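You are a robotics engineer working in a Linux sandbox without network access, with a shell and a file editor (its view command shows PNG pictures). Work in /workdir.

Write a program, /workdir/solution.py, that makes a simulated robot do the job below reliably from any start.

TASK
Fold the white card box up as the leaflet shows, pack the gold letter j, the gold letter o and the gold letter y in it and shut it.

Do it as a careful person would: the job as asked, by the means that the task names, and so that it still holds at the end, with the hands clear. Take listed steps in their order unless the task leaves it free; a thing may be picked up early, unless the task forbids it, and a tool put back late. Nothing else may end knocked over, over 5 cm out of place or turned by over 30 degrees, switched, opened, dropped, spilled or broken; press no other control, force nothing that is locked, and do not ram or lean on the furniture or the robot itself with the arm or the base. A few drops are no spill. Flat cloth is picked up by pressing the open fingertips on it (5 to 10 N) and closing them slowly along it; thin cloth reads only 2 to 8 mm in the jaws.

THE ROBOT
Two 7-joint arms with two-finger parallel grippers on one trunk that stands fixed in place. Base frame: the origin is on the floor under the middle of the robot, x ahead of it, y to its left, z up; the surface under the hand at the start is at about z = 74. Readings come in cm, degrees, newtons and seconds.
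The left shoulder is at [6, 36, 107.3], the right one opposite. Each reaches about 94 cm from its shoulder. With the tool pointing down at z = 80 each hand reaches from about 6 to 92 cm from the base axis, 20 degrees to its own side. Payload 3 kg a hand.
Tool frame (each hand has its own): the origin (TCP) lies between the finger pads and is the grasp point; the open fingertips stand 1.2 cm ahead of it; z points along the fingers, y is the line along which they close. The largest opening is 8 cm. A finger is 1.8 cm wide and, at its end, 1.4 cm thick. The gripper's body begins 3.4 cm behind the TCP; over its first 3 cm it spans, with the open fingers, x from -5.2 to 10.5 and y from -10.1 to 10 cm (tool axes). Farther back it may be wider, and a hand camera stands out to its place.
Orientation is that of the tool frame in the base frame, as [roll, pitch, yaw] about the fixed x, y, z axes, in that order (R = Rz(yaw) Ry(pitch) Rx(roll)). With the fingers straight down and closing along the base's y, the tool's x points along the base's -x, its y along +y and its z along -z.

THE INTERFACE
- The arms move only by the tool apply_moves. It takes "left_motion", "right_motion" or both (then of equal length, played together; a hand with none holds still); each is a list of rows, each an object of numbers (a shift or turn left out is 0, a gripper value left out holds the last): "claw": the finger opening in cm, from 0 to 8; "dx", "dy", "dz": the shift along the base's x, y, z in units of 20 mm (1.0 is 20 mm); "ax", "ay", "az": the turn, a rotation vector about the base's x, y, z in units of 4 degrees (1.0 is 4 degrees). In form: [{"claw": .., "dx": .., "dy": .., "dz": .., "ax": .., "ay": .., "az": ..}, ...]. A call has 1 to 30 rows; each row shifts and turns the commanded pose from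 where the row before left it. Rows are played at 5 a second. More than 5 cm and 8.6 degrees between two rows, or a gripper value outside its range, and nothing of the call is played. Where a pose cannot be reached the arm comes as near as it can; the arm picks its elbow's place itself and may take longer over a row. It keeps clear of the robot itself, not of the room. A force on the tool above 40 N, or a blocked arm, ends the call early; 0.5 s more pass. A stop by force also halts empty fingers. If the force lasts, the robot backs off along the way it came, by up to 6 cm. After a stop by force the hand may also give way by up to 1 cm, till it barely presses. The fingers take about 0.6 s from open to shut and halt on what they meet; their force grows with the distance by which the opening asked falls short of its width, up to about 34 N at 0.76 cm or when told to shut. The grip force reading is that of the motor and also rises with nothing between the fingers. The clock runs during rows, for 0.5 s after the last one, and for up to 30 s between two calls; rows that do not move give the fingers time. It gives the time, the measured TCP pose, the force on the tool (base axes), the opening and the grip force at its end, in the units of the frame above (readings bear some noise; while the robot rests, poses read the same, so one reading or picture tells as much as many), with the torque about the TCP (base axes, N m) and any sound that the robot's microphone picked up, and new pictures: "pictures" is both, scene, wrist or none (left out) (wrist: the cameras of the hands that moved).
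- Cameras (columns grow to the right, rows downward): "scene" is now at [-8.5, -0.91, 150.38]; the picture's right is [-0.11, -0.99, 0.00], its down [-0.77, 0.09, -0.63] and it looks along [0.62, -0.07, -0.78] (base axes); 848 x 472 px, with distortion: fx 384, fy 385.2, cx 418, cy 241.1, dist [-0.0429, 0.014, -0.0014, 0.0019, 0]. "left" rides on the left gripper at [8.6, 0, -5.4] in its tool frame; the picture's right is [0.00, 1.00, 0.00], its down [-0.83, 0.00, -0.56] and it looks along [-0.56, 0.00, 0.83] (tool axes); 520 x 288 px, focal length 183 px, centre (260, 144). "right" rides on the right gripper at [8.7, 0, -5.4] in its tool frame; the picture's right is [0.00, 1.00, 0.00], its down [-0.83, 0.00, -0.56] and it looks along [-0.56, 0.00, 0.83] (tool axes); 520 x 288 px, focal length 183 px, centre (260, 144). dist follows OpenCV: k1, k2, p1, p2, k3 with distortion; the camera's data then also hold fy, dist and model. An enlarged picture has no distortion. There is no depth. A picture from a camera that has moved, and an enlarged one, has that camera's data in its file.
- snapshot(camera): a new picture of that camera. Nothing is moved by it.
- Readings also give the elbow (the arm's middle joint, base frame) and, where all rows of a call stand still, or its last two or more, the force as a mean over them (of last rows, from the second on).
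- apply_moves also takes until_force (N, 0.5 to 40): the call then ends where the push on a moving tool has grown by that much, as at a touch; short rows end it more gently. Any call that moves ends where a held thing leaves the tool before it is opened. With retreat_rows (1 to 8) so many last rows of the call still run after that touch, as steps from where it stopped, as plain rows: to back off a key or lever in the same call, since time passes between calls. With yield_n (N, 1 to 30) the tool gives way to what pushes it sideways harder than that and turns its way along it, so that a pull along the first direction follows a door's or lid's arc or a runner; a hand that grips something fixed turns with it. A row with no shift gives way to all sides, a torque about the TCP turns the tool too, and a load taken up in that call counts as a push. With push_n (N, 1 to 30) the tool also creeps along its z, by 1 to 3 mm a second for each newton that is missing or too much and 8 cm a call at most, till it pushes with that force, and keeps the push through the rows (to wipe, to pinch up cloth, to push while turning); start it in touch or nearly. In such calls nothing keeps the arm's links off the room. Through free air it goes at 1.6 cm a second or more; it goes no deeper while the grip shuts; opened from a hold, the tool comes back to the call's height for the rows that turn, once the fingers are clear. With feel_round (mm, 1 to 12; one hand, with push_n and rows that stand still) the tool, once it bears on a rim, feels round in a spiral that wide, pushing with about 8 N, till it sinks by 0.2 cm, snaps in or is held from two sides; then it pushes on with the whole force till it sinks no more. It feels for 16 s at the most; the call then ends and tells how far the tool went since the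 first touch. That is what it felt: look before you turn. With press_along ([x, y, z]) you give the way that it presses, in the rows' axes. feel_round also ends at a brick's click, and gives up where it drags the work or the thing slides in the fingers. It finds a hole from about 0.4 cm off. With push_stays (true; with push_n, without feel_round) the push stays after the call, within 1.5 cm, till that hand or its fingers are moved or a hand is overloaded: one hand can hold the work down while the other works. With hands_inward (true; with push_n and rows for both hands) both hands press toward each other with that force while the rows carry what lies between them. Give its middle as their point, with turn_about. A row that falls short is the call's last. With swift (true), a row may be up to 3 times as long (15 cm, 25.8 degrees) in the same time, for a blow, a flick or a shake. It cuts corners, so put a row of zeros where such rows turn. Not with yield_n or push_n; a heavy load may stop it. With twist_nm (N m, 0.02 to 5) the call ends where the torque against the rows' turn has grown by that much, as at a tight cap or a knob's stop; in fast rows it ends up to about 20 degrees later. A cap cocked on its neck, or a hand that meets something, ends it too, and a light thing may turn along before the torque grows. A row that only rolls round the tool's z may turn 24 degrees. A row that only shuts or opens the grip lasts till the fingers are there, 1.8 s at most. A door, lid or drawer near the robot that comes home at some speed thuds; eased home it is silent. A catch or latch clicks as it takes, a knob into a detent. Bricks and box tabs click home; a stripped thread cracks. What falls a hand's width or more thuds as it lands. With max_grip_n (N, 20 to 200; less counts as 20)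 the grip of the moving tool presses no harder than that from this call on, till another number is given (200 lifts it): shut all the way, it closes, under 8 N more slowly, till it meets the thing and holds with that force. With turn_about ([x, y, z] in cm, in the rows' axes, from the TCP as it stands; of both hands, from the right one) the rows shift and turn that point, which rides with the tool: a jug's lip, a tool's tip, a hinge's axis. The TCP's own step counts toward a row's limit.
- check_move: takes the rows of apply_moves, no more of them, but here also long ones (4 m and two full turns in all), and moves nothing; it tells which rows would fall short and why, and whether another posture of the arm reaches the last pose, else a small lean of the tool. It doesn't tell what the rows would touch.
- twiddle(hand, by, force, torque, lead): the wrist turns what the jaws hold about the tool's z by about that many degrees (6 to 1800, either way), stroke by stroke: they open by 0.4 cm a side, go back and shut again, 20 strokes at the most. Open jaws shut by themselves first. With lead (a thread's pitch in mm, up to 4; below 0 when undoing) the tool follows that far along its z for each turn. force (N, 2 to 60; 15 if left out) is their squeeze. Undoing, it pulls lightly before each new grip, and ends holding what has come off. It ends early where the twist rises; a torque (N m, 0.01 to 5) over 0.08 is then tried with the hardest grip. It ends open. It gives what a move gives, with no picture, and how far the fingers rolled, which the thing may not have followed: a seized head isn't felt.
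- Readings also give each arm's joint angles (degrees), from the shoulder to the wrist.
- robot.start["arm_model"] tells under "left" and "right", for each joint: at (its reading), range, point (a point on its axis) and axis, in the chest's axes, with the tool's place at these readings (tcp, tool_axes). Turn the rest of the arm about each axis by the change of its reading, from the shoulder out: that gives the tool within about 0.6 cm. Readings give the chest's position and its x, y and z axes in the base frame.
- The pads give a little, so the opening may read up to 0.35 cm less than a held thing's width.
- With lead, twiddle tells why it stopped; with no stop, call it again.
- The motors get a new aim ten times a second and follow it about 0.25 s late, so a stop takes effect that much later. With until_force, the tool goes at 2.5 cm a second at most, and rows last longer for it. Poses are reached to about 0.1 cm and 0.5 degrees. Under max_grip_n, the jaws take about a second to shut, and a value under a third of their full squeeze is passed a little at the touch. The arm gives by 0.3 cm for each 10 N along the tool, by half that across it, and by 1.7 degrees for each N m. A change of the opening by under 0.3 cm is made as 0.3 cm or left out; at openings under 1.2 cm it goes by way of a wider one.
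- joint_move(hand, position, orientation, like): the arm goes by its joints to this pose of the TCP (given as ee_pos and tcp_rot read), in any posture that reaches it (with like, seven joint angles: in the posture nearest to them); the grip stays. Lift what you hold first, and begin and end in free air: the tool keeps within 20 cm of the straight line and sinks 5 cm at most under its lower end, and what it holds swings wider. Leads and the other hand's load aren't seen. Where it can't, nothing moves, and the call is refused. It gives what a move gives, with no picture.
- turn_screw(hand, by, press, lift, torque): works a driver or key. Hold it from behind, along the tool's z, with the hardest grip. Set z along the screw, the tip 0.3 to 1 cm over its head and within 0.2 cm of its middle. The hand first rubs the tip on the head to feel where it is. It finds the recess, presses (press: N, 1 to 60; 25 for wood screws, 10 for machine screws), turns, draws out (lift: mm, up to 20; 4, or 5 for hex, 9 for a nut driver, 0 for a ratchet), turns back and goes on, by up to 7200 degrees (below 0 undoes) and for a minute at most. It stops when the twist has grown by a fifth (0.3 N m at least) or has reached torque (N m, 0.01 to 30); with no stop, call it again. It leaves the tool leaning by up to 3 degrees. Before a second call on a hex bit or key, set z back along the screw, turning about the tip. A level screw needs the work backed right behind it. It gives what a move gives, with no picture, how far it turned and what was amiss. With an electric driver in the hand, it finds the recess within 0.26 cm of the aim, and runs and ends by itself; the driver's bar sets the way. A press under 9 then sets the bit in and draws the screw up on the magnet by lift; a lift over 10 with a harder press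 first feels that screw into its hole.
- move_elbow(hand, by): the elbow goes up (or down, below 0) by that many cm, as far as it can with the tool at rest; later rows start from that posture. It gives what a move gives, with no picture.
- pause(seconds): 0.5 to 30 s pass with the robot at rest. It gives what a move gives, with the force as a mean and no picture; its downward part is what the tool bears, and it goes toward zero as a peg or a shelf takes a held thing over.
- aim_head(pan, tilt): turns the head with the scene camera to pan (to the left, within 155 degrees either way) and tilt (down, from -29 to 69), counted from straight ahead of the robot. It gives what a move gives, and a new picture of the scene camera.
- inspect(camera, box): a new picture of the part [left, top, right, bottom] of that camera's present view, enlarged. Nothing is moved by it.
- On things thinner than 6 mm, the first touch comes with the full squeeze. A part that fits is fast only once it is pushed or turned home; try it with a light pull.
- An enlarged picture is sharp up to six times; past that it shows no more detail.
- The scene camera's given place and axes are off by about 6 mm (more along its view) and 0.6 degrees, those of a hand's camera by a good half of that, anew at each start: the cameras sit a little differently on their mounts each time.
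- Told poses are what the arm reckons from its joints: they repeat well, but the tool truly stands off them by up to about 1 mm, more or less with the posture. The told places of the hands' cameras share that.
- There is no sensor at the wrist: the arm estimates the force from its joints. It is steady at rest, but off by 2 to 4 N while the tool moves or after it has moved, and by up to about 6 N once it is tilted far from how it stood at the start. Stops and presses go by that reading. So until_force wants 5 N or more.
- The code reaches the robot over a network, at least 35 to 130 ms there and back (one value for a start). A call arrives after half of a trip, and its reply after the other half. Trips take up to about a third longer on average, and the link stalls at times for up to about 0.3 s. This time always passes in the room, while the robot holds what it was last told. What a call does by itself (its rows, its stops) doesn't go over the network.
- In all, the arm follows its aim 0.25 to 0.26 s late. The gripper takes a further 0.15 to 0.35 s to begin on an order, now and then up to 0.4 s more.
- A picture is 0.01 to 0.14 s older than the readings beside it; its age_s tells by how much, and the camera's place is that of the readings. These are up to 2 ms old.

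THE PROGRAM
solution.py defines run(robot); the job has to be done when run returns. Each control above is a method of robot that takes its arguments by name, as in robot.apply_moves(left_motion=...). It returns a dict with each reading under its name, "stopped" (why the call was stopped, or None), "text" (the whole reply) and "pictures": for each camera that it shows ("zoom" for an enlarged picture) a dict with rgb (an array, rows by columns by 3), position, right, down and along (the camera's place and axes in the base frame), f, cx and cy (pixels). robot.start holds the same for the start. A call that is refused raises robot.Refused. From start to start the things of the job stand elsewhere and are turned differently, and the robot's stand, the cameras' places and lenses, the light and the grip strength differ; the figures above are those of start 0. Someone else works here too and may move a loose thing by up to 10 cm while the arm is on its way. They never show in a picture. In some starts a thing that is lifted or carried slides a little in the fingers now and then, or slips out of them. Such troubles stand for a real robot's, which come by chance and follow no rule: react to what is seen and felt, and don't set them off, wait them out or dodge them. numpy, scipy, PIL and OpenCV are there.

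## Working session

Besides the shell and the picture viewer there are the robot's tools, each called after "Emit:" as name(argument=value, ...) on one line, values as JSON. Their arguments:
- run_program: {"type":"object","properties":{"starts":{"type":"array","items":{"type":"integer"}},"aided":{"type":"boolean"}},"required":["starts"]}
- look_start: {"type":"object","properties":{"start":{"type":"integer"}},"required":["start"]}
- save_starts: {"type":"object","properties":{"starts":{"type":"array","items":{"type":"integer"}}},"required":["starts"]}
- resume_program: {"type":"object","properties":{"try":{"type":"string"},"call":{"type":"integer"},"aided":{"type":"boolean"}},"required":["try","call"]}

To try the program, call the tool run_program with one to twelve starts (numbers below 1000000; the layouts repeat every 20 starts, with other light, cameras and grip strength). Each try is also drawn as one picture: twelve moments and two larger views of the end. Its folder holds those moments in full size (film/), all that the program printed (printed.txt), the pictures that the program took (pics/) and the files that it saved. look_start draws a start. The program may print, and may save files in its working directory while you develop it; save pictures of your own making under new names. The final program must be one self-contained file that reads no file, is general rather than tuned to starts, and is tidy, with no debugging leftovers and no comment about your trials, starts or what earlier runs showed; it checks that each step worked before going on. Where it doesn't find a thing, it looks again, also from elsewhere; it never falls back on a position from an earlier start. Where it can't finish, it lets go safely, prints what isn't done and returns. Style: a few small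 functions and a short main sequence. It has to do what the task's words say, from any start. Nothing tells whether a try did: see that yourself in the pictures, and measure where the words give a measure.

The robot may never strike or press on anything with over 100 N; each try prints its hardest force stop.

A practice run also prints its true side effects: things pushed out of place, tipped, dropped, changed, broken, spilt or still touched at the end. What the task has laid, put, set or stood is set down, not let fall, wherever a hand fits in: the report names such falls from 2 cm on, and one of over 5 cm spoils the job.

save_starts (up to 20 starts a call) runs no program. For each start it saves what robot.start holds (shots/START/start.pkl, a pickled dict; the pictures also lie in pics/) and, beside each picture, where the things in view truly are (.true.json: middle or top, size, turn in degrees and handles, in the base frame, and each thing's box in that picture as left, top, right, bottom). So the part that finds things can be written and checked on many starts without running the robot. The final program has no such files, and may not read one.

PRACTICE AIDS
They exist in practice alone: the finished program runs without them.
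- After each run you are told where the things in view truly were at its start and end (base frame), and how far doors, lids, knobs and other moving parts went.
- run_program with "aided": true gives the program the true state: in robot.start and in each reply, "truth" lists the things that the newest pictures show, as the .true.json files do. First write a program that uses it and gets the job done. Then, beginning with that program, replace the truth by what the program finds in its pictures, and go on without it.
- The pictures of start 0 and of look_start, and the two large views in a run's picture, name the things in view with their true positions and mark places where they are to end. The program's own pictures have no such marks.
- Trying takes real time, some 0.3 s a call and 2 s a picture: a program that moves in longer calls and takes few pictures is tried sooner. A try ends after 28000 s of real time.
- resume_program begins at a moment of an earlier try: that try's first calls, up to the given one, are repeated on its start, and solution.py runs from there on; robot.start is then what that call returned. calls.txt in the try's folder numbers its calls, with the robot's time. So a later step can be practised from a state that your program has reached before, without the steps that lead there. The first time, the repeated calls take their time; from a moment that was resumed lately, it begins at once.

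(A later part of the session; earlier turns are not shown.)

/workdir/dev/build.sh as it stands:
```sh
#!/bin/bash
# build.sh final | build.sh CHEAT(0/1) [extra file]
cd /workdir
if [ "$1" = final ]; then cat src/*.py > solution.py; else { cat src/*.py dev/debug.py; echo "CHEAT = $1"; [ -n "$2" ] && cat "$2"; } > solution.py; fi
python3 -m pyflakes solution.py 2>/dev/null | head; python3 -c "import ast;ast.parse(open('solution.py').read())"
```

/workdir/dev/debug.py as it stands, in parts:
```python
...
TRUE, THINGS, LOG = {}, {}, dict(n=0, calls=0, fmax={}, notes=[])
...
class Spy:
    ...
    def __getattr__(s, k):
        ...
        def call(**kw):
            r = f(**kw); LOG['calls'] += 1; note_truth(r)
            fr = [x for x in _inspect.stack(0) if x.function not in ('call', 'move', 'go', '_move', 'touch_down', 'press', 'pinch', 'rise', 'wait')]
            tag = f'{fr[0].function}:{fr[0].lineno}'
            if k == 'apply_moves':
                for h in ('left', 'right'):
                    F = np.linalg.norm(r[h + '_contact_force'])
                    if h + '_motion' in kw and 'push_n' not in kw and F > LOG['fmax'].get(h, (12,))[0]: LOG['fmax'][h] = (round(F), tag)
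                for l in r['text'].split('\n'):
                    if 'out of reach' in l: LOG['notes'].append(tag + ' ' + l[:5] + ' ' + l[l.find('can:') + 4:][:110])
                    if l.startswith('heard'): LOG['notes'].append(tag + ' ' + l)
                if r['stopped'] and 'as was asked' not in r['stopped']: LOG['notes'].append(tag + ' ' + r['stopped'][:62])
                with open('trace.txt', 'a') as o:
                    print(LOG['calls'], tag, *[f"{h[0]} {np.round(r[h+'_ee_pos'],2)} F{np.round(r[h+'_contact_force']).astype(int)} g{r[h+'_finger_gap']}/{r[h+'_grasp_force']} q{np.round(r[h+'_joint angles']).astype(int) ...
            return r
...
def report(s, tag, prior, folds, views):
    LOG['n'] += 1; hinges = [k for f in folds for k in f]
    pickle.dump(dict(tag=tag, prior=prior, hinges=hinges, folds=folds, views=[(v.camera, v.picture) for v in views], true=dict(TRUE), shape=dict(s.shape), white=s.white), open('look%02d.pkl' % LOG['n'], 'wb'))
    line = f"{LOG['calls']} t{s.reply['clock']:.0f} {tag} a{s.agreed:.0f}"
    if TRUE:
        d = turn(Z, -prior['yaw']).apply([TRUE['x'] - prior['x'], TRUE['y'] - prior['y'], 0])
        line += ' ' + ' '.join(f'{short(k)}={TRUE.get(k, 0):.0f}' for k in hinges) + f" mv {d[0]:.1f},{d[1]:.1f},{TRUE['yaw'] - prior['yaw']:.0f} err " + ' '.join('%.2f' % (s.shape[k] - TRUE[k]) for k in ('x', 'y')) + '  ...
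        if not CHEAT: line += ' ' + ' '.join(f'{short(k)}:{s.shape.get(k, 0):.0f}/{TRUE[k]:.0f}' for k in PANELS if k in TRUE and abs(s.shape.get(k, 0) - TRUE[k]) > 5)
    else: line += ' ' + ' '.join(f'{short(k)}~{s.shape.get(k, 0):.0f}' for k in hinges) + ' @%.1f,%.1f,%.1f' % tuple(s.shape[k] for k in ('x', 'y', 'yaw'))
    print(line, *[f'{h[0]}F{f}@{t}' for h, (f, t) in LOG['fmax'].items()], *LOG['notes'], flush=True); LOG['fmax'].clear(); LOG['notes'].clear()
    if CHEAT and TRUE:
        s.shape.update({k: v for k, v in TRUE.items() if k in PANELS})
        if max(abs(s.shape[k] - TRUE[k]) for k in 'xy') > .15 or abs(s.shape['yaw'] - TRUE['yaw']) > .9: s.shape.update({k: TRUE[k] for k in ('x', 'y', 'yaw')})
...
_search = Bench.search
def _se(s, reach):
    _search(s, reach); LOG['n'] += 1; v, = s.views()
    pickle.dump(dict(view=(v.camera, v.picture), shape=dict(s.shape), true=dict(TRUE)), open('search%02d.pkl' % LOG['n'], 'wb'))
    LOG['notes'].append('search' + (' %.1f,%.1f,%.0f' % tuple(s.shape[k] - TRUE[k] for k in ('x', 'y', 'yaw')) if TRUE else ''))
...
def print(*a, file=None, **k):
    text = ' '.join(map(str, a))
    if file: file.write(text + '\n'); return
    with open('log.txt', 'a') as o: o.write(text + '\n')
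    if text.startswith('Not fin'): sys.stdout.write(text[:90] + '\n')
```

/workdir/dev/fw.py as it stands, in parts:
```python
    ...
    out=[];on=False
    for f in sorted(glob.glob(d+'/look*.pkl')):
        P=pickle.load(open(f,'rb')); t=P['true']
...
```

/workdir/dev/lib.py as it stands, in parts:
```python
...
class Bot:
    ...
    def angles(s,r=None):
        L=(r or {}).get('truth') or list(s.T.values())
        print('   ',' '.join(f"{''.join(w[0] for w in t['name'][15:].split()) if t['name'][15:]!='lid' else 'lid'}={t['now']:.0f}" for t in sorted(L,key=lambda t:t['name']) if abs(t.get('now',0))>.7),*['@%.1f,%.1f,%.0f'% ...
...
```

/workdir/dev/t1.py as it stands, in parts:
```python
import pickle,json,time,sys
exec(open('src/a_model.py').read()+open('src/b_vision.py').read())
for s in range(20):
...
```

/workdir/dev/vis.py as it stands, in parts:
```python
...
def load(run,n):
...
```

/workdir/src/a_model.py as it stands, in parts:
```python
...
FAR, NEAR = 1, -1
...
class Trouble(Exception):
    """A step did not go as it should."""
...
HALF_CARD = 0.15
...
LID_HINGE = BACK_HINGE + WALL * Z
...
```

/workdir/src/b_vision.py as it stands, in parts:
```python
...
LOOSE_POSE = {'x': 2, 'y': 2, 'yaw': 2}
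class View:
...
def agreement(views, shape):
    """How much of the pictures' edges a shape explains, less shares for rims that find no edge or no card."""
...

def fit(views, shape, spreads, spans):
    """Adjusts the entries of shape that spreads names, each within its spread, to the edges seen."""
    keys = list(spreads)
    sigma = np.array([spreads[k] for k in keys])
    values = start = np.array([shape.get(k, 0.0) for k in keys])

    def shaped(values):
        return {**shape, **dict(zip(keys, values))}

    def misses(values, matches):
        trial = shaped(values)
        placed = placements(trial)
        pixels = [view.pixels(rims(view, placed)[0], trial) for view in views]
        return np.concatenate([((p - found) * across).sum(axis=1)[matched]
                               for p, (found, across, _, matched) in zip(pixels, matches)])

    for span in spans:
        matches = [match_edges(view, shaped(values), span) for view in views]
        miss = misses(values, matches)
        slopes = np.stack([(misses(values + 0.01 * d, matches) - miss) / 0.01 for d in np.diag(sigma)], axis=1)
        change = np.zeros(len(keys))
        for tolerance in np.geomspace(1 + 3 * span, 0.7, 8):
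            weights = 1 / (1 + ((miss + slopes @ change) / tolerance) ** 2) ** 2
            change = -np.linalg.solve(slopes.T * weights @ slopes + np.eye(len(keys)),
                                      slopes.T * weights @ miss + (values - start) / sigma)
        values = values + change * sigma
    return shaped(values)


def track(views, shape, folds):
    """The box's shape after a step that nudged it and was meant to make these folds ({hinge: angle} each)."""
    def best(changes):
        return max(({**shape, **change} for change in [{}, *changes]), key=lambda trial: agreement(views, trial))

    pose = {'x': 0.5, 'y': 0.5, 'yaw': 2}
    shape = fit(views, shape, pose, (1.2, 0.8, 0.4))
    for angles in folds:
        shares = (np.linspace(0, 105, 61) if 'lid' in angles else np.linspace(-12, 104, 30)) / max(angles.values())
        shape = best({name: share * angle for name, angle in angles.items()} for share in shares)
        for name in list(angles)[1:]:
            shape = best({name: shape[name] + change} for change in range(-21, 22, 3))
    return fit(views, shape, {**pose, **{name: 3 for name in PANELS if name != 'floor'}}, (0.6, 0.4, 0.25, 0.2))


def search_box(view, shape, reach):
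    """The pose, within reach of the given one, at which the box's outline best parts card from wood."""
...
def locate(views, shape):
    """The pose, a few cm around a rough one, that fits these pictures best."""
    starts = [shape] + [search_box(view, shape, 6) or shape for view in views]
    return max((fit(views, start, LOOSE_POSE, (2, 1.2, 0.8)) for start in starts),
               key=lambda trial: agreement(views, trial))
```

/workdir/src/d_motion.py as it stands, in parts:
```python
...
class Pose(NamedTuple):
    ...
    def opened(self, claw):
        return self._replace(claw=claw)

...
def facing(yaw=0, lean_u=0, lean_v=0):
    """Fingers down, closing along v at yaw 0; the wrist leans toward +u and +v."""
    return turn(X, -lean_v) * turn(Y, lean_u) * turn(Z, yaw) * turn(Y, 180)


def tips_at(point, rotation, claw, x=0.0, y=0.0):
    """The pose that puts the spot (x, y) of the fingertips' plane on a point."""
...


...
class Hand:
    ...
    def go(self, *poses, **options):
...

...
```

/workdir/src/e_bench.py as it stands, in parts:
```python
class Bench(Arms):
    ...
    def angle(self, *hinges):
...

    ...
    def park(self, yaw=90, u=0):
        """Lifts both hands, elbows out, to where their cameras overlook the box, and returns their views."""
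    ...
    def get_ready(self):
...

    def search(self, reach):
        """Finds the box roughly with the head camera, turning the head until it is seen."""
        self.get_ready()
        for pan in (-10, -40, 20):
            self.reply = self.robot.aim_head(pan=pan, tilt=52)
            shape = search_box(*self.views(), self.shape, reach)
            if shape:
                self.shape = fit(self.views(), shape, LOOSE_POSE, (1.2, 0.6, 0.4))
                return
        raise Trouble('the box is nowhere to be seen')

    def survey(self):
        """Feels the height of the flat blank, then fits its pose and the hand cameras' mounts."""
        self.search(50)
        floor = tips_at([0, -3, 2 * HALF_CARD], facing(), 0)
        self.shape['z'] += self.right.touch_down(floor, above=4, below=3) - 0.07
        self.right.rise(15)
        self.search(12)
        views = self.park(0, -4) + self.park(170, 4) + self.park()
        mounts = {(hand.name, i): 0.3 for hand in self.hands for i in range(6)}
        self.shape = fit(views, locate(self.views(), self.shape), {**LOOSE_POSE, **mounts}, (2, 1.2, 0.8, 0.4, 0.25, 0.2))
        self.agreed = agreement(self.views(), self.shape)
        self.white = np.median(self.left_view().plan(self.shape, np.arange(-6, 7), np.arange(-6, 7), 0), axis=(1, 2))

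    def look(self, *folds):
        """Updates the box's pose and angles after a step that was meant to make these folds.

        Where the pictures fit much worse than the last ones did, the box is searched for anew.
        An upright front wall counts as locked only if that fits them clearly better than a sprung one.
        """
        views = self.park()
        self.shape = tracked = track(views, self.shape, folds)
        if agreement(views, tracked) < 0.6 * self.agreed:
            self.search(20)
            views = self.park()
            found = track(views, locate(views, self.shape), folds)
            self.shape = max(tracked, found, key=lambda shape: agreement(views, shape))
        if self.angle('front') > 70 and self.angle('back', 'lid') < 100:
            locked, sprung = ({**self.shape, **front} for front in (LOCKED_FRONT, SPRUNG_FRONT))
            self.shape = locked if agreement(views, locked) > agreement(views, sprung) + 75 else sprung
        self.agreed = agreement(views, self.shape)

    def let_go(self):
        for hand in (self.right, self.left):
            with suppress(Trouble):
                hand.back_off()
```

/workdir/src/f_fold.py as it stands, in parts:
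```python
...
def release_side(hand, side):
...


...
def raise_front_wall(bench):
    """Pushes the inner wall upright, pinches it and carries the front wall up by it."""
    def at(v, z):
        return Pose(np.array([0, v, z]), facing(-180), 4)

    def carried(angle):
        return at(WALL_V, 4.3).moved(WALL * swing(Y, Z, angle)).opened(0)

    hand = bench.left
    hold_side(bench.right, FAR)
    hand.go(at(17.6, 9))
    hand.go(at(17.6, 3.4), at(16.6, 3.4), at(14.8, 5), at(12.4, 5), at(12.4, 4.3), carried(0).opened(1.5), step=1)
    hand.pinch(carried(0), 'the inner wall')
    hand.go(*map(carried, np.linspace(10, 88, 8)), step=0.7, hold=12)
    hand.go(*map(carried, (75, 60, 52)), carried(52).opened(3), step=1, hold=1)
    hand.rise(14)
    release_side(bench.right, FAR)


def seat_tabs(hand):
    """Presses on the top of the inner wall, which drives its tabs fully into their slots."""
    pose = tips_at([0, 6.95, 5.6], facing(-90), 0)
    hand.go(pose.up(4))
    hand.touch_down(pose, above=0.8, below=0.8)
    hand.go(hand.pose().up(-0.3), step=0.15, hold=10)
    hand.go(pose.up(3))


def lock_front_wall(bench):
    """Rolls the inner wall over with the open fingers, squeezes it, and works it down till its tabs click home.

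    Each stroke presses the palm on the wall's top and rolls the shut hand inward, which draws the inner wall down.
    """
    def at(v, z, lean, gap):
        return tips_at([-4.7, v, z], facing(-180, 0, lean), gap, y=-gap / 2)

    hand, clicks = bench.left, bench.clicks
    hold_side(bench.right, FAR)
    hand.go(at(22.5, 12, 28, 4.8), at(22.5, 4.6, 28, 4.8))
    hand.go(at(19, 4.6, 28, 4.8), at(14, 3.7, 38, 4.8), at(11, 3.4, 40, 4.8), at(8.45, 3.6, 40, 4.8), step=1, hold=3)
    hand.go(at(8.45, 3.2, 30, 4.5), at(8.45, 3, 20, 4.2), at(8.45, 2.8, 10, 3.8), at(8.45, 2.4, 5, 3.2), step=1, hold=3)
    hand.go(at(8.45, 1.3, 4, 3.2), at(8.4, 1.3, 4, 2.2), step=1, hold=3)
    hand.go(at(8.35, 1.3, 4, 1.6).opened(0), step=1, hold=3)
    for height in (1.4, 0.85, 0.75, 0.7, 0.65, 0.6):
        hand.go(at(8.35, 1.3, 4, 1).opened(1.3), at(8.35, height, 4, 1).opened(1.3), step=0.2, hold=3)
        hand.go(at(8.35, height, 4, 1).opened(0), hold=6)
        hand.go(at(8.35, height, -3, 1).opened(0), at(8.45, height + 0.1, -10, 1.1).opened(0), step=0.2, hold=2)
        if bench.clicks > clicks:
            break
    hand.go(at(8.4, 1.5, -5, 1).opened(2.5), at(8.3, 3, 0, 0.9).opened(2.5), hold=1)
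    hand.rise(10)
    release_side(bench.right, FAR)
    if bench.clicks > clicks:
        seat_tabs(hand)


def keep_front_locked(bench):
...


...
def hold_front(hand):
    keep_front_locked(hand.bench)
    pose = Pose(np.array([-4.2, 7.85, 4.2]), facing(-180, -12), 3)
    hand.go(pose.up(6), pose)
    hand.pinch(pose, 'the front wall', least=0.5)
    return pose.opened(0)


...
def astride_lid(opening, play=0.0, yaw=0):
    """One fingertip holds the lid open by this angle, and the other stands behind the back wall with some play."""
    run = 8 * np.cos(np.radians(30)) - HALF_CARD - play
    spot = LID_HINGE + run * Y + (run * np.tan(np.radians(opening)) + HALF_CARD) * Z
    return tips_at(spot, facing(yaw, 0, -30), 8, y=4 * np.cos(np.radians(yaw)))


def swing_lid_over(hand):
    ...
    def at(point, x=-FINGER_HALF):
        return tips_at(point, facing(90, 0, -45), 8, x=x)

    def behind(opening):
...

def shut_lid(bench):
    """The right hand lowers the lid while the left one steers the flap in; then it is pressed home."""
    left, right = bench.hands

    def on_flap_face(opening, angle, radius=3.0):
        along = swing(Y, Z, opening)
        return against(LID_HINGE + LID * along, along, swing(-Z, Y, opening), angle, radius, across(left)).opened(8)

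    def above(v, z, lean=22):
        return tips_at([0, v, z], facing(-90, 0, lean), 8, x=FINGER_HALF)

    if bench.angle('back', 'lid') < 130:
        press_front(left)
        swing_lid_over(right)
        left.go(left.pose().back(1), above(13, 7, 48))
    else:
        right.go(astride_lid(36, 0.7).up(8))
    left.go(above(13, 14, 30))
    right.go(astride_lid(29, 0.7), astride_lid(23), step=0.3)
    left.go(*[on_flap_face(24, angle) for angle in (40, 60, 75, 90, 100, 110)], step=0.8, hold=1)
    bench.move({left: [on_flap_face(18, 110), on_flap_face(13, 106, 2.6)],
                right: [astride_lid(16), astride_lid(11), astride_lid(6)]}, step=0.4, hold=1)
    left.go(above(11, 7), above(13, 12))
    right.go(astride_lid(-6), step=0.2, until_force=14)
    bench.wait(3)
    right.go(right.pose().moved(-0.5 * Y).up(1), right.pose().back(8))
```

View /tmp/m.png

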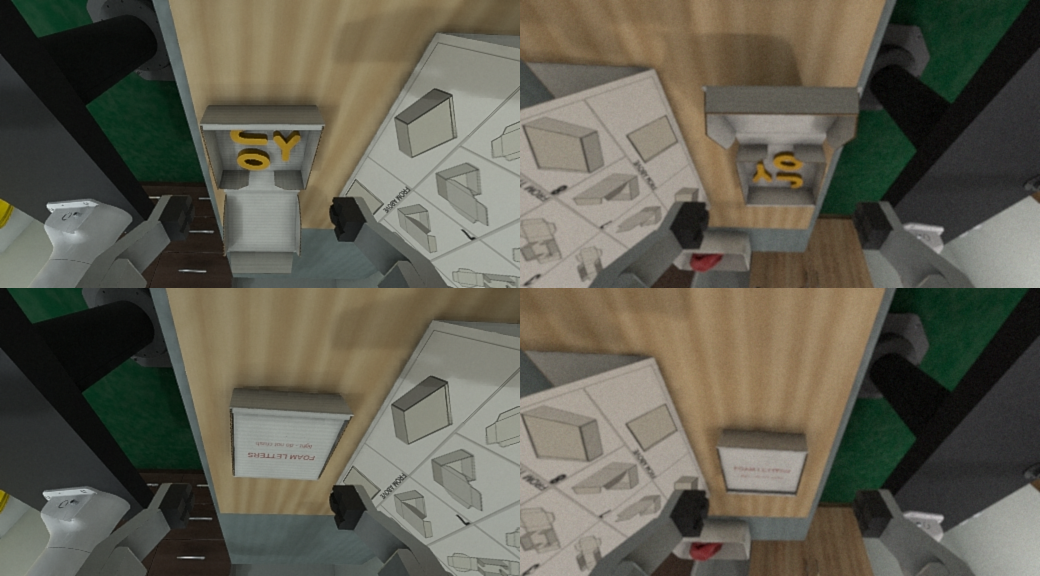

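```bash
cd /workdir; python3 - <<'EOF'
import re
def sub(path, old, new):
    s=open(path).read(); assert s.count(old)==1,(path,old,s.count(old)); open(path,'w').write(s.replace(old,new))
f='src/f_fold.py'
s=open(f).read()
a=s.index('def seat_tabs'); b=s.index('def lock_front_wall')
open(f,'w').write(s[:a]+s[b:])
sub(f,'''    keep_front_locked(hand.bench)
    seat_tabs(hand)
''','''    keep_front_locked(hand.bench)
''')
sub(f,'''    """Rolls the inner wall over with the open fingers, squeezes it, and works it down till its tabs click home.

    Each stroke presses the palm on the wall's top and rolls the shut hand inward, which draws the inner wall down.
    """
    def at(v, z, lean, gap):
        return tips_at([-4.7, v, z], facing(-180, 0, lean), gap, y=-gap / 2)
''','''    """Rolls the inner wall over with the open fingers, squeezes it, and works it down till its tabs click.

    Each stroke presses the palm on the wall's top and rolls the shut hand inward, which draws the inner wall down.
    The strokes after the click drive the tabs fully into their slots.
    """
    def at(v, z, lean, gap):
        return tips_at([-4.7, v, z], facing(-180, 0, lean), gap, y=-gap / 2)

    def stroke(height):
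        hand.go(at(8.35, 1.3, 4, 1).opened(1.3), at(8.35, height, 4, 1).opened(1.3), step=0.2, hold=3)
        hand.go(at(8.35, height, 4, 1).opened(0), hold=6)
        hand.go(at(8.35, height, -3, 1).opened(0), at(8.45, height + 0.1, -10, 1.1).opened(0), step=0.2, hold=2)
''')
sub(f,'''        hand.go(at(8.35, 1.3, 4, 1).opened(1.3), at(8.35, height, 4, 1).opened(1.3), step=0.2, hold=3)
        hand.go(at(8.35, height, 4, 1).opened(0), hold=6)
        hand.go(at(8.35, height, -3, 1).opened(0), at(8.45, height + 0.1, -10, 1.1).opened(0), step=0.2, hold=2)
        if bench.clicks > clicks:
            break
''','''        stroke(height)
        if bench.clicks > clicks:
            break
    for height in (0.8, 0.7, 0.65):
        stroke(height)
''')
sub(f,'''    release_side(bench.right, FAR)
    if bench.clicks > clicks:
        seat_tabs(hand)
''','''    release_side(bench.right, FAR)
''')
sub(f,'''    spot = LID_HINGE + run * Y + (run * np.tan(np.radians(opening)) + HALF_CARD) * Z
    return tips_at(spot, facing(yaw, 0, -30), 8, y=4 * np.cos(np.radians(yaw)))
''','''    spot = LID_HINGE + np.array([-2, run, run * np.tan(np.radians(opening)) + HALF_CARD])
    return tips_at(spot, facing(yaw, 0, -30), 8, y=4)
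''')
sub(f,'''        return tips_at(point, facing(90, 0, -45), 8, x=x)
''','''        return tips_at(point, facing(90, 0, -45), 8, x=x, y=2)
''')
e='src/e_bench.py'
sub(e,'''    def search(self, reach):
        """Finds the box roughly with the head camera, turning the head until it is seen."""
        self.get_ready()
        for pan in (-10, -40, 20):
            self.reply = self.robot.aim_head(pan=pan, tilt=52)
            shape = search_box(*self.views(), self.shape, reach)
            if shape:
                self.shape = fit(self.views(), shape, LOOSE_POSE, (1.2, 0.6, 0.4))
                return
''','''    def search(self, reach, *guesses):
        """Finds the box roughly, in one of these shapes, with the head camera; turns the head until it is seen."""
        self.get_ready()
        for pan in (-10, -40, 20):
            self.reply = self.robot.aim_head(pan=pan, tilt=52)
            views = self.views()
            found = list(filter(None, (search_box(*views, guess, reach) for guess in guesses)))
            if found:
                self.shape = best(views, [fit(views, shape, LOOSE_POSE, (1.2, 0.6, 0.4)) for shape in found])
                return
''')
sub(e,'self.search(50)','self.search(50, self.shape)')
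sub(e,'self.search(12)','self.search(12, self.shape)')
sub(e,'''        views = self.park()
        self.shape = tracked = track(views, self.shape, folds)
        if agreement(views, tracked) < 0.6 * self.agreed:
            self.search(20)
            views = self.park()
            found = track(views, locate(views, self.shape), folds)
            self.shape = max(tracked, found, key=lambda shape: agreement(views, shape))
''','''        meant = {**self.shape, **{name: angle for angles in folds for name, angle in angles.items()}}
        views = self.park()
        tracked = track(views, self.shape, folds)
        if agreement(views, tracked) < 0.6 * self.agreed:
            self.search(20, self.shape, meant, tracked)
            views = self.park()
            tracked = best(views, [tracked, track(views, locate(views, self.shape), folds)])
        self.shape = tracked
''')
sub(e,'''        self.agreed = agreement(views, self.shape)

    def let_go''','''        self.agreed = agreement(views, self.shape)
        if self.agreed < -100:
            raise Trouble('the pictures do not show the box in any shape that it should have')

    def let_go''')
v='src/b_vision.py'
sub(v,'''def fit(views, shape, spreads, spans):''','''def best(views, shapes):
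    return max(shapes, key=lambda shape: agreement(views, shape))


def fit(views, shape, spreads, spans):''')
sub(v,'''    def best(changes):
        return max(({**shape, **change} for change in [{}, *changes]), key=lambda trial: agreement(views, trial))

    pose''','''    pose''')
sub(v,'''        shape = best({name: share * angle for name, angle in angles.items()} for share in shares)
        for name in list(angles)[1:]:
            shape = best({name: shape[name] + change} for change in range(-21, 22, 3))
''','''        trials = [{name: share * angle for name, angle in angles.items()} for share in shares]
        shape = best(views, [{**shape, **trial} for trial in [{}, *trials]])
        for name in list(angles)[1:]:
            shape = best(views, [{**shape, name: shape.get(name, 0) + change} for change in range(-21, 22, 3)])
''')
sub(v,'''    return max((fit(views, start, LOOSE_POSE, (2, 1.2, 0.8)) for start in starts),
               key=lambda trial: agreement(views, trial))
''','''    return best(views, [fit(views, start, LOOSE_POSE, (2, 1.2, 0.8)) for start in starts])
''')
d='dev/debug.py'
sub(d,'''def _se(s, reach):
    _search(s, reach);''','''def _se(s, reach, *guesses):
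    _search(s, reach, *guesses);''')
sub(d,'''for h in ('left', 'right') if h + '_motion' in kw], file=o)''','''for h in ('left', 'right') if h + '_motion' in kw], 'B', *['%.1f' % TRUE.get(k, 0) for k in ('x', 'y', 'yaw', 'rim', 'lid')], file=o)''')
EOF
cat dev/vis.py | head -20
```

```text
import pickle,glob,sys,time,json
exec(''.join(open(f).read() for f in sorted(glob.glob('/workdir/src/*.py'))))
def short(k): return k if isinstance(k, str) else k[0][0] + ('F' if k[1] > 0 else 'N') + ('' if len(k) < 3 else 'f' if k[2] > 0 else 'b')
def load(run,n):
    d=pickle.load(open(glob.glob(f'/workdir/runs/{run}*/look{n:02d}.pkl')[0],'rb')); d['views']=[View(*v) for v in d['views']]; return d
def overlay(view,shape,k=3,half=(24,24),span=.25,mid=(0,-7,2)):
    im=cv2.resize(view.picture['rgb'][...,::-1],None,fx=k,fy=k,interpolation=cv2.INTER_CUBIC)
    px=view.pixels(rims(view,placements(shape))[0],shape); found,across,vis,ok=match_edges(view,shape,span)
    for p,f,v,o in zip(px,found,vis,ok):
        if v: cv2.circle(im,tuple(np.round((p+.5)*k-.5).astype(int)),1,(0,200,0) if o else (0,0,255),-1)
    x0=int(np.clip(np.median(px[:,0])-110,0,300)); y0=int(np.clip(px[:,1].min()-8,0,88))
    return im[y0*k:(y0+200)*k,x0*k:(x0+220)*k]
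if __name__=='__main__':
    ims=[]
    for n in sys.argv[3:]:
        d=load(sys.argv[1],int(n)); sh={**d['shape'],**d['true']} if sys.argv[2]=='t' else d['shape']
        ims.append(np.vstack([overlay(v,sh,2) for v in d['views'][-2:]]))
    cv2.imwrite('/tmp/m.png',np.hstack(ims))
```

```bash
cd /workdir/dev; cat > lost.py <<'EOF'
from vis import *
from multiprocessing import Pool
import os
class B(Bench):
    def __init__(s,P,S): s.P,s.S=P,S; s.robot=s; s.n=0
    def park(s,*a): s.reply={'pictures':dict(s.P['views'])}; return s.views()
    def get_ready(s): pass
    def aim_head(s,**k): s.n+=1; return {'pictures':dict([s.S['view']])}
def one(job):
    d,seed=job
    for f in sorted(glob.glob(d+'/look*.pkl')):
        P=pickle.load(open(f,'rb'))
        if P['tag']=='shut_lid': break
    else: return ''
    S=pickle.load(open(f.replace('look','search')[:-6]+'%02d.pkl'%(int(f[-6:-4])-1),'rb'))
    r=np.random.default_rng(seed+int(d.split('start')[1])*10); a=r.uniform(0,6.3); m=r.uniform(2,10) if seed else 0
    b=B(P,S); b.shape=dict(P['prior']); b.agreed=280
    b.shape['x']+=m*np.cos(a); b.shape['y']+=m*np.sin(a); b.shape['yaw']+=r.uniform(-12,12) if seed else 0
    t=time.process_time()
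    try: b.look(*P['folds']); e=''
    except Trouble as x: e='TROUBLE'
    T=P['true']
    return f"{d[-8:]} m{m:.0f} a{b.agreed:.0f} err {b.shape['x']-T['x']:.1f},{b.shape['y']-T['y']:.1f},{b.shape['yaw']-T['yaw']:.0f} lid {b.angle('back','lid'):.0f} {e} {time.process_time()-t:.0f}s"
if __name__=='__main__':
    jobs=[(d,s) for d in sorted(glob.glob('/workdir/runs/084_*'))+['/workdir/runs/083_start110'] for s in range(4)]
    with Pool(os.cpu_count()) as p: out=p.map(one,jobs)
    for i in range(0,len(out),4): print(' | '.join([out[i][:8]]+[o[9:] for o in out[i:i+4]]))
EOF
nproc; OMP_NUM_THREADS=1 OPENBLAS_NUM_THREADS=1 timeout 560 python3 lost.py
```

```text
2
start120 | m0 a47 err -0.0,0.0,0 lid 182  5s | m4 a50 err -0.0,0.0,0 lid 182  5s | m5 a50 err -0.0,0.0,0 lid 182  5s | m7 a54 err -0.0,0.0,0 lid 182  5s
start121 | m0 a46 err 0.0,0.1,0 lid 182  6s | m9 a42 err 0.0,0.1,0 lid 182  5s | m8 a41 err -0.0,0.1,1 lid 182  5s | m3 a27 err 0.0,0.1,0 lid 181  5s
start122 | m0 a-1 err 0.0,0.0,-0 lid 181  5s | m5 a-1 err 0.0,0.0,-0 lid 181  5s | m6 a-1 err 0.0,0.0,-0 lid 181  4s | m9 a-3 err 0.0,0.0,-0 lid 181  5s
start123 | m0 a68 err -0.1,-0.0,0 lid 182  5s | m3 a69 err -0.1,-0.0,0 lid 182  5s | m4 a69 err -0.1,-0.0,0 lid 182  6s | m7 a69 err -0.1,-0.0,0 lid 182  6s
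start124 | m0 a23 err -0.2,0.0,1 lid 182  5s | m8 a19 err -0.2,0.0,1 lid 182  5s | m4 a25 err -0.2,0.0,1 lid 182  6s | m7 a23 err -0.2,0.0,1 lid 182  5s
start125 | m0 a46 err 0.1,0.0,-1 lid 182  4s | m7 a46 err 0.1,0.0,-1 lid 182  5s | m5 a47 err 0.1,0.0,-1 lid 182  5s | m9 a47 err 0.1,0.0,-1 lid 182  5s
start126 | m0 a103 err 0.0,-0.1,-0 lid 179  5s | m5 a103 err 0.0,-0.1,-0 lid 179  5s | m3 a104 err 0.0,-0.1,-0 lid 179  5s | m6 a104 err 0.0,-0.1,-0 lid 179  4s
start127 | m0 a47 err 0.1,-0.1,-0 lid 182  4s | m6 a47 err 0.1,-0.1,-0 lid 182  4s | m10 a46 err 0.1,-0.1,-0 lid 182  5s | m8 a49 err 0.1,-0.1,-0 lid 182  5s
start131 | m0 a57 err -0.0,-0.1,-0 lid 178  5s | m7 a56 err -0.0,-0.1,-0 lid 178  5s | m2 a55 err -0.0,-0.1,-0 lid 178  5s | m2 a55 err -0.0,-0.1,-0 lid 178  4s
start134 | m0 a53 err 0.0,0.1,-0 lid 181  4s | m3 a53 err 0.0,0.1,-0 lid 181  4s | m8 a52 err 0.0,0.1,-0 lid 181  4s | m7 a53 err 0.0,0.1,-0 lid 181  4s
start135 | m0 a67 err -0.1,-0.0,-0 lid 182  4s | m8 a44 err -0.1,-0.1,-1 lid 179  4s | m10 a44 err -0.1,-0.1,-1 lid 179  6s | m4 a45 err -0.1,-0.1,-1 lid 179  6s
start138 | m0 a70 err -0.0,-0.1,-0 lid 182  5s | m7 a70 err -0.0,-0.1,-0 lid 182  4s | m2 a70 err -0.0,-0.1,-0 lid 182  4s | m7 a70 err -0.0,-0.1,-0 lid 182  5s
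start110 | m0 a90 err 0.0,-0.1,0 lid 182  5s | m3 a88 err 0.0,-0.1,0 lid 182  4s | m2 a57 err 0.0,-0.1,0 lid 182  4s | m8 a90 err 0.0,-0.1,0 lid 182  4s
```

```bash
cd /workdir; sed -i 's/            with suppress(Trouble):/            with suppress(Trouble, self.robot.Refused):/' src/e_bench.py; head -30 dev/fake2.py; timeout 500 python3 dev/fake2.py 2>&1 | cut -c1-260 | tail -22
```

```text
# kinematic dry run of the final program: fake2.py [starts]
import sys,glob,io,contextlib,traceback
sys.path.insert(0,'/workdir/dev')
import fake, numpy as np, types
from multiprocessing import Pool
m=types.ModuleType('m'); exec(compile(''.join(open(f).read() for f in sorted(glob.glob('/workdir/src/*.py'))),'solution','exec'),m.__dict__)
def one(i):
    f=fake.Fake(i); b=f.T['white card box']
    def survey(s):
        for h in (s.right,s.left): h.get_ready()
        s.shape=dict(x=b['centre'][0],y=b['centre'][1],z=75.2,yaw=b['yaw']%360-180); s.park(0,-4); s.park(170,4); s.park()
    def look(s,*folds):
        s.park()
        for a in folds: s.shape.update(a)
        if 'flap' in s.shape and folds and ('back' not in folds[-1]): s.shape.update(back=0,lid=2)
    m.Bench.survey=survey; m.Bench.look=look; m.Bench.views=lambda s:[]; m.pack=lambda *a:None; m.picture_from=lambda b,*w:b.left.go(*w); m.gold_map=lambda *a:np.zeros((9,9),bool); m.clearance=lambda g:lambda p:-abs(p[:,0].mean()-(1.5,-1.5,4.8,-4.8)[i%4])
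    m.room_on_board=lambda b:5; m.Bench.left_view=lambda s:None; m.Hand.pinch=lambda s,p,w,**k:s.go(p.opened(0),step=.3)
    def td(s,p,above=.5,below=1.6): s.go(p); return 0
    m.Hand.touch_down=td; m.Arms.clicks=property(lambda s,c=iter(range(9999)):next(c),lambda s,v:None)
    go=m.Hand.go
    m.run(f)
    out=[]
    for k,th in(('arms',1.5),('leaf',1.0),('reach',1),('near',2),('joint',4)):
        L={}
        for kk,v,t in f.log:
            if kk==k: L[t]=min(v,L.get(t,99))
        L=sorted((v,t) for t,v in L.items()); out.append(k+' '+' '.join(f'{v:.1f}@{t}' for j,(v,t) in enumerate(L[:5]) if j==0 or v<th))
    return f"{i} ({b['centre'][0]:.0f},{b['centre'][1]:.0f}) "+' | '.join(out)
if __name__=='__main__':
    with Pool(2) as p:
0 (56,-12) arms 0.6@lock_front_wallhh | leaf 1.1@pull_closerr | reach 11.5@fold_earl | near 4.1@fold_wingr | joint -6.0@shut_boxr2 0.1@raise_folded_lidl2 0.2@shut_boxl2 0.2@lock_front_walll2 3.2@parkl2
10 (68,-20) arms 0.6@lock_front_wallhh 1.1@parkha | leaf 1.1@pull_closerr | reach 1.0@fold_earl | near 10.7@fold_wingr | joint -3.8@shut_boxr2 -1.5@raise_folded_lidl2 -1.0@shut_boxl2 2.1@lock_front_walll2 2.5@parkl2
3 (63,-24) arms 0.6@lock_front_wallhh | leaf 1.1@pull_closerr | reach 1.7@fold_wingr | near 11.7@stand_sider | joint 1.6@fold_wingr2 3.9@lock_front_walll2
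16 (68,-10) arms 0.6@lock_front_wallhh | leaf 1.1@pull_closerr | reach 2.9@lift_sider | near 7.5@fold_wingr | joint -4.6@raise_folded_lidl2 -4.6@shut_boxl2 -2.8@lock_front_walll2 -2.1@shut_boxr2 -1.1@parkl2
13 (61,-21) arms 0.6@lock_front_wallhh | leaf 1.1@pull_closerr | reach 3.4@fold_earl | near 6.5@fold_wingr | joint -4.4@shut_boxr2 0.1@lock_front_walll2 0.1@raise_folded_lidl2 0.3@shut_boxl2 3.9@parkl2
12 (43,-17) arms 0.6@lock_front_wallhh | leaf 1.2@pull_closerr | reach 15.7@fold_earl | near 0.6@parkr 1.1@stand_sider 1.6@fold_earr 1.7@crease_wingr 1.9@lift_sider | joint -8.7@shut_boxr2 2.1@fold_wingr2
15 (47,-6) arms 0.6@lock_front_wallhh | leaf 1.2@pull_closerr | reach 14.9@lift_sider | near 3.0@fold_wingr | joint -21.1@shut_boxr2 -0.8@lock_front_walll2 -0.1@raise_folded_lidl2 -0.1@shut_boxl2 2.3@parkl2
4 (57,-2) arms 0.6@lock_front_wallhh | leaf 1.1@pull_closerr | reach 7.8@lift_sider | near 2.3@fold_wingr | joint -2.5@lock_front_walll2 -0.8@raise_folded_lidl2 -0.8@shut_boxl2 0.6@shut_boxr2 1.8@parkl2
```

```bash
cd /workdir; sed "s#''.join(open(f).read() for f in sorted(glob.glob('/workdir/src/\*.py')))#open('/workdir/dev/good_084.py').read()#" dev/fake2.py > dev/fake3.py; timeout 500 python3 dev/fake3.py 2>&1 | sed -E 's/arms.*joint//' | cut -c1-160; grep -h "swing_lid_over\|shut_lid" runs/084_start135/trace.txt | cut -c1-150 | head -14; python3 - <<'EOF'
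import pickle
s=pickle.load(open('/workdir/shots/0/start.pkl','rb'))
print([j['range'] for j in s['arm_model']['right']['joints']] if isinstance(s['arm_model']['right'],dict) and 'joints' in s['arm_model']['right'] else s['arm_model']['right'].keys())
EOF
```

```text
0 (56,-12)  -6.5@shut_boxr2 0.2@lock_front_walll2 1.7@raise_folded_lidl2 3.1@shut_boxl2
10 (68,-20)  -3.8@shut_boxr2 -3.1@raise_folded_lidl2 -0.6@shut_boxl2 0.9@parkl2 2.1@lock_front_walll2
3 (63,-24)  1.6@fold_wingr2 3.6@raise_folded_lidl2 3.9@lock_front_walll2
16 (68,-10)  -4.2@raise_folded_lidl2 -3.9@shut_boxl2 -2.8@lock_front_walll2 -2.1@shut_boxr2 -0.8@parkl2
13 (61,-21)  -4.5@shut_boxr2 -1.3@raise_folded_lidl2 0.1@lock_front_walll2 1.1@shut_boxl2 2.4@parkl2
12 (43,-17)  -8.9@shut_boxr2 2.3@fold_wingr2
15 (47,-6)  -25.6@shut_boxr2 -0.8@lock_front_walll2 2.5@raise_folded_lidl2
4 (57,-2)  -2.5@lock_front_walll2 0.5@shut_boxr2 1.2@raise_folded_lidl2 3.1@shut_boxl2 3.8@parkl2
353 swing_lid_over:929 r [ 44.19 -35.2   82.35] F[1 1 0] g7.96/0.0 q[-111   83   68  150  -62   48  -68]
354 swing_lid_over:930 r [ 45.6  -17.45  93.03] F[1 0 0] g7.96/0.0 q[-87  78  81 153 -66  35 -36]
355 swing_lid_over:931 r [ 45.6  -17.59  82.67] F[ 1 -1  0] g7.96/0.0 q[-80  79  64 148 -79  26 -37]
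356 swing_lid_over:932 r [ 46.56 -10.66  86.15] F[-1  1  0] g8.0/0.1 q[-64  68  74 143 -80  34  -9]
357 swing_lid_over:932 r [ 46.04 -13.97  84.24] F[1 0 2] g7.96/0.2 q[-65  60  69 146 -75  25  68]
358 shut_lid:950 l [47.52  5.25 82.78] F[ 2 -1  1] g8.0/0.0 q[-56  81  65 135 -72  22 -38]
359 shut_lid:953 l [47.54  4.89 90.62] F[1 1 2] g8.0/0.2 q[-55  66  80 137 -66  38 -26]
360 shut_lid:954 r [ 46.1  -13.22  82.73] F[ 0 -1  1] g7.96/0.0 q[-62  60  66 144 -78  23  70]
361 shut_lid:955 l [47.13 -0.5  84.93] F[1 5 1] g8.0/0.0 q[-38  63  71 129 -72  38 -15]
362 shut_lid:956 l [47.23  0.2  82.41] F[0 6 0] g8.0/0.1 q[-37  64  67 128 -75  36 -15] r [ 46.06 -13.37  80.68] F[ 0 -4  8] g8.0/1.2 q[-59  62  62 14
363 shut_lid:958 l [47.54  4.56 88.56] F[ 1 -2 -1] g8.0/0.0 q[-50  61  78 135 -67  41 -22]
364 shut_lid:959 r [ 46.03 -13.2   79.43] F[-1 -1 10] g8.0/0.9 q[-58  63  59 141 -84  20  73]
366 shut_lid:961 r [ 45.7 -17.2  86.3] F[1 0 1] g7.96/0.1 q[-74  60  74 150 -69  27  60]
dict_keys(['at', 'range', 'point', 'axis', 'slides', 'tcp', 'tool_axes'])
```

```bash
cd /workdir; dev/build.sh 0
```

```text
(no output)
```

Emit:
run_program(starts=[131,138,124,110,152,155,150,156,143,153,146,158], aided=true)

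```text
start 131: the program ran to its end; ended at 1015 s after 409 calls; force stops 0; side effects: none; picture: runs/085_start131/film.png
truly, at the start (base frame, cm): white card box middle [54.5, -9.1, 75.3], turned -176.0 degrees; gold letter j middle [65.1, 21.3, 76.0], turned -134.0 degrees; white card box inside top [54.5, -9.2, 75.5], turned -176.0 degrees; gold letter o middle [51.9, 18.9, 76.0], turned 61.0 degrees; gold letter y middle [39.6, 16.3, 76.0], turned -136.0 degrees; white card box back wall middle [55.3, -19.9, 75.3], turned to -0.0 degrees (shut 90.0, open 0.0); white card box right side middle [43.2, -9.9, 75.3], turned to -0.0 degrees (shut 90.0, open 0.0); white card box right back ear middle [44.0, -20.6, 75.3], turned to 0.0 degrees (shut 90.0, open 0.0); white card box left side middle [65.8, -8.2, 75.3], turned to -0.0 degrees (shut 90.0, open 0.0); white card box front wall middle [53.7, 1.7, 75.3], turned to -0.0 degrees (shut 90.0, open 0.0); packing board middle [65.5, -10.9, 74.6], turned -86.0 degrees; white card box left back ear middle [66.6, -19.0, 75.3], turned to 0.0 degrees (shut 90.0, open 0.0); white card box lid middle [56.0, -30.1, 75.3], turned to 0.0 degrees (shut 90.0, open 0.0); white card box right front ear middle [42.5, 0.9, 75.3], turned to -0.0 degrees (shut 90.0, open 0.0); white card box right lid wing middle [45.9, -31.2, 75.3], turned to 0.0 degrees (shut 90.0, open 0.0); white card box wall top middle [53.5, 4.7, 75.3], turned to -0.0 degrees (shut 90.0, open 0.0)
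truly, at the end (base frame, cm): white card box wall top middle [50.2, -3.8, 80.7], turned to 86.2 degrees (shut 90.0, open 0.0); white card box front wall middle [50.1, -3.5, 78.0], turned to 89.5 degrees (shut 90.0, open 0.0); white card box inner wall middle [50.2, -4.2, 78.1], turned to 93.0 degrees (shut 90.0, open 0.0); white card box lid flap middle [50.2, -4.6, 77.8], turned to 85.1 degrees (shut 90.0, open 0.0); white card box lid middle [50.7, -12.3, 80.3], turned to 94.7 degrees (shut 90.0, open 0.0); white card box left side middle [59.3, -11.1, 78.0], turned to 90.3 degrees (shut 90.0, open 0.0); white card box right lid wing middle [42.6, -12.6, 78.3], turned to 91.2 degrees (shut 90.0, open 0.0); white card box right side middle [42.0, -12.2, 78.0], turned to 89.7 degrees (shut 90.0, open 0.0); white card box back wall middle [51.2, -19.9, 78.0], turned to 87.8 degrees (shut 90.0, open 0.0); packing board middle [65.5, -11.0, 74.6], turned -86.0 degrees; box leaflet middle [81.2, -9.9, 88.5], turned -86.0 degrees
truly, parts that move: white card box back wall turns from 90 (shut) to 0 (open) degrees: -0 at the start, -2.3 to 90.5 on the way, 87.8 at the end; white card box right side turns from 90 (shut) to 0 (open) degrees: -0 at the start, -1.8 to 144.3 on the way, 89.7 at the end; white card box right back ear turns from 90 (shut) to 0 (open) degrees: 0 at the start, -18 to 158.1 on the way, 89.5 at the end; white card box left side turns from 90 (shut) to 0 (open) degrees: -0 at the start, -0 to 145.1 on the way, 90.3 at the end; white card box front wall turns from 90 (shut) to 0 (open) degrees: -0 at the start, -0.1 to 90.6 on the way, 89.5 at the end; white card box left back ear turns from 90 (shut) to 0 (open) degrees: 0 at the start, -20 to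 154.9 on the way, 89.5 at the end; white card box lid turns from 90 (shut) to 0 (open) degrees: 0 at the start, -2.3 to 94.7 on the way, 94.7 at the end; white card box right front ear turns from 90 (shut) to 0 (open) degrees: -0 at the start, -17.8 to 147.7 on the way, 89.6 at the end

start 138: the program ran to its end; ended at 907 s after 375 calls; force stops 0; side effects: none; picture: runs/085_start138/film.png
truly, at the start (base frame, cm): white card box middle [48.3, -16.4, 75.3], turned -177.0 degrees; gold letter j middle [67.4, 15.5, 76.0], turned 178.0 degrees; white card box inside top [48.3, -16.6, 75.5], turned -177.0 degrees; gold letter o middle [59.4, 8.5, 76.0], turned 80.0 degrees; gold letter y middle [36.2, 3.8, 76.0], turned -52.0 degrees; white card box back wall middle [48.8, -27.2, 75.3], turned to -0.0 degrees (shut 90.0, open 0.0); white card box lid middle [49.4, -37.5, 75.3], turned to 0.0 degrees (shut 90.0, open 0.0); white card box left back ear middle [60.1, -26.5, 75.3], turned to 0.0 degrees (shut 90.0, open 0.0); white card box right back ear middle [37.5, -27.8, 75.3], turned to 0.0 degrees (shut 90.0, open 0.0); white card box left lid wing middle [59.6, -37.3, 75.3], turned to 0.0 degrees (shut 90.0, open 0.0); white card box left side middle [59.6, -15.8, 75.3], turned to -0.0 degrees (shut 90.0, open 0.0); white card box right lid wing middle [39.2, -38.4, 75.3], turned to 0.0 degrees (shut 90.0, open 0.0); white card box inner wall middle [47.4, 0.3, 75.3], turned to 0.0 degrees (shut 90.0, open 0.0); white card box right side middle [37.0, -17.0, 75.3], turned to 0.0 degrees (shut 90.0, open 0.0); packing board middle [60.3, -14.1, 74.6], turned -88.0 degrees; white card box wall top middle [47.5, -2.6, 75.3],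 turned to -0.0 degrees (shut 90.0, open 0.0)
truly, at the end (base frame, cm): white card box wall top middle [46.9, -10.2, 80.7], turned to 83.6 degrees (shut 90.0, open 0.0); white card box front wall middle [46.8, -9.8, 78.0], turned to 89.5 degrees (shut 90.0, open 0.0); white card box inner wall middle [46.9, -10.5, 78.1], turned to 95.6 degrees (shut 90.0, open 0.0); white card box lid flap middle [47.0, -11.0, 77.8], turned to 85.1 degrees (shut 90.0, open 0.0); white card box lid middle [48.0, -18.7, 80.3], turned to 94.7 degrees (shut 90.0, open 0.0); white card box left side middle [56.5, -16.8, 78.0], turned to 90.1 degrees (shut 90.0, open 0.0); white card box right side middle [39.3, -19.1, 78.0], turned to 89.7 degrees (shut 90.0, open 0.0); white card box back wall middle [49.0, -26.1, 78.0], turned to 87.8 degrees (shut 90.0, open 0.0); packing board middle [60.3, -14.1, 74.6], turned -88.0 degrees; box leaflet middle [76.0, -13.4, 88.5], turned -88.0 degrees
truly, parts that move: white card box back wall turns from 90 (shut) to 0 (open) degrees: -0 at the start, -0.1 to 90.5 on the way, 87.8 at the end; white card box lid turns from 90 (shut) to 0 (open) degrees: 0 at the start, -1 to 94.7 on the way, 94.7 at the end; white card box left back ear turns from 90 (shut) to 0 (open) degrees: 0 at the start, -20.9 to 154.2 on the way, 89.5 at the end; white card box right back ear turns from 90 (shut) to 0 (open) degrees: 0 at the start, -18.9 to 153.8 on the way, 89.6 at the end; white card box left lid wing turns from 90 (shut) to 0 (open) degrees: 0 at the start, 0 to 163 on the way, 94.8 at the end; white card box left side turns from 90 (shut) to 0 (open) degrees: -0 at the start, -0 to 145.4 on the way, 90.1 at the end; white card box right lid wing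 turns from 90 (shut) to 0 (open) degrees: 0 at the start, 0 to 160.6 on the way, 93.1 at the end; white card box inner wall turns from 90 (shut) to 0 (open) degrees: 0 at the start, -5 to 109.5 on the way, 95.6 at the end

start 124: the program ran to its end; ended at 886 s after 360 calls; force stops 0; side effects: none; picture: runs/085_start124/film.png
truly, at the start (base frame, cm): white card box middle [57.3, -2.0, 75.3], turned 179.0 degrees; gold letter j middle [68.7, 28.4, 76.0], turned -104.0 degrees; white card box inside top [57.3, -2.1, 75.5], turned 179.0 degrees; gold letter o middle [56.3, 26.6, 76.0], turned -87.0 degrees; gold letter y middle [65.5, 20.5, 76.0], turned 82.0 degrees; white card box right side middle [45.9, -1.8, 75.3], turned to -0.0 degrees (shut 90.0, open 0.0); white card box right back ear middle [45.9, -12.6, 75.3], turned to 0.0 degrees (shut 90.0, open 0.0); white card box back wall middle [57.2, -12.8, 75.3], turned to -0.0 degrees (shut 90.0, open 0.0); white card box right front ear middle [46.1, 8.9, 75.3], turned to -0.0 degrees (shut 90.0, open 0.0); white card box front wall middle [57.4, 8.9, 75.3], turned to -0.0 degrees (shut 90.0, open 0.0); white card box wall top middle [57.4, 11.9, 75.3], turned to -0.0 degrees (shut 90.0, open 0.0); white card box right lid wing middle [46.8, -23.3, 75.3], turned to 0.0 degrees (shut 90.0, open 0.0); white card box left side middle [68.6, -2.1, 75.3], turned to -0.0 degrees (shut 90.0, open 0.0); packing board middle [68.0, -4.7, 74.6], turned -91.0 degrees; white card box inner wall middle [57.4, 14.8, 75.3], turned to -0.0 degrees (shut 90.0, open 0.0); white card box lid middle [57.0, -23.1, 75.3], turned to 0.0 degrees (shut 90.0, open 0.0)
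truly, at the end (base frame, cm): white card box wall top middle [53.6, 5.0, 80.7], turned to 87.2 degrees (shut 90.0, open 0.0); white card box front wall middle [53.6, 5.3, 78.0], turned to 89.5 degrees (shut 90.0, open 0.0); white card box inner wall middle [53.6, 4.6, 78.1], turned to 92.0 degrees (shut 90.0, open 0.0); white card box lid middle [53.8, -3.6, 80.3], turned to 94.7 degrees (shut 90.0, open 0.0); white card box right lid wing middle [45.6, -3.5, 78.3], turned to 90.3 degrees (shut 90.0, open 0.0); white card box right side middle [45.2, -3.1, 78.0], turned to 89.7 degrees (shut 90.0, open 0.0); white card box left side middle [62.5, -2.7, 78.0], turned to 89.7 degrees (shut 90.0, open 0.0); white card box back wall middle [54.0, -11.1, 78.0], turned to 87.8 degrees (shut 90.0, open 0.0); packing board middle [68.1, -4.8, 74.6], turned -91.0 degrees; box leaflet middle [84.8, -5.4, 88.5], turned -93.0 degrees
truly, parts that move: white card box right side turns from 90 (shut) to 0 (open) degrees: -0 at the start, -2.1 to 143.4 on the way, 89.7 at the end; white card box right back ear turns from 90 (shut) to 0 (open) degrees: 0 at the start, -15.8 to 158.1 on the way, 89.5 at the end; white card box back wall turns from 90 (shut) to 0 (open) degrees: -0 at the start, -2.3 to 90.5 on the way, 87.8 at the end; white card box right front ear turns from 90 (shut) to 0 (open) degrees: -0 at the start, -15.2 to 151.5 on the way, 89.6 at the end; white card box front wall turns from 90 (shut) to 0 (open) degrees: -0 at the start, -0.1 to 90.6 on the way, 89.5 at the end; white card box wall top turns from 90 (shut) to 0 (open) degrees: -0 at the start, -0.4 to 97.6 on the way, 87.2 at the end; white card box right lid wing turns from 90 (shut) to 0 (open)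 degrees: 0 at the start, 0 to 155.7 on the way, 90.3 at the end; white card box left side turns from 90 (shut) to 0 (open) degrees: -0 at the start, -0 to 144.4 on the way, 89.7 at the end

start 110: the program ran to its end; ended at 916 s after 368 calls; force stops 1, the hardest at 40 N; side effects: none; picture: runs/085_start110/film.png
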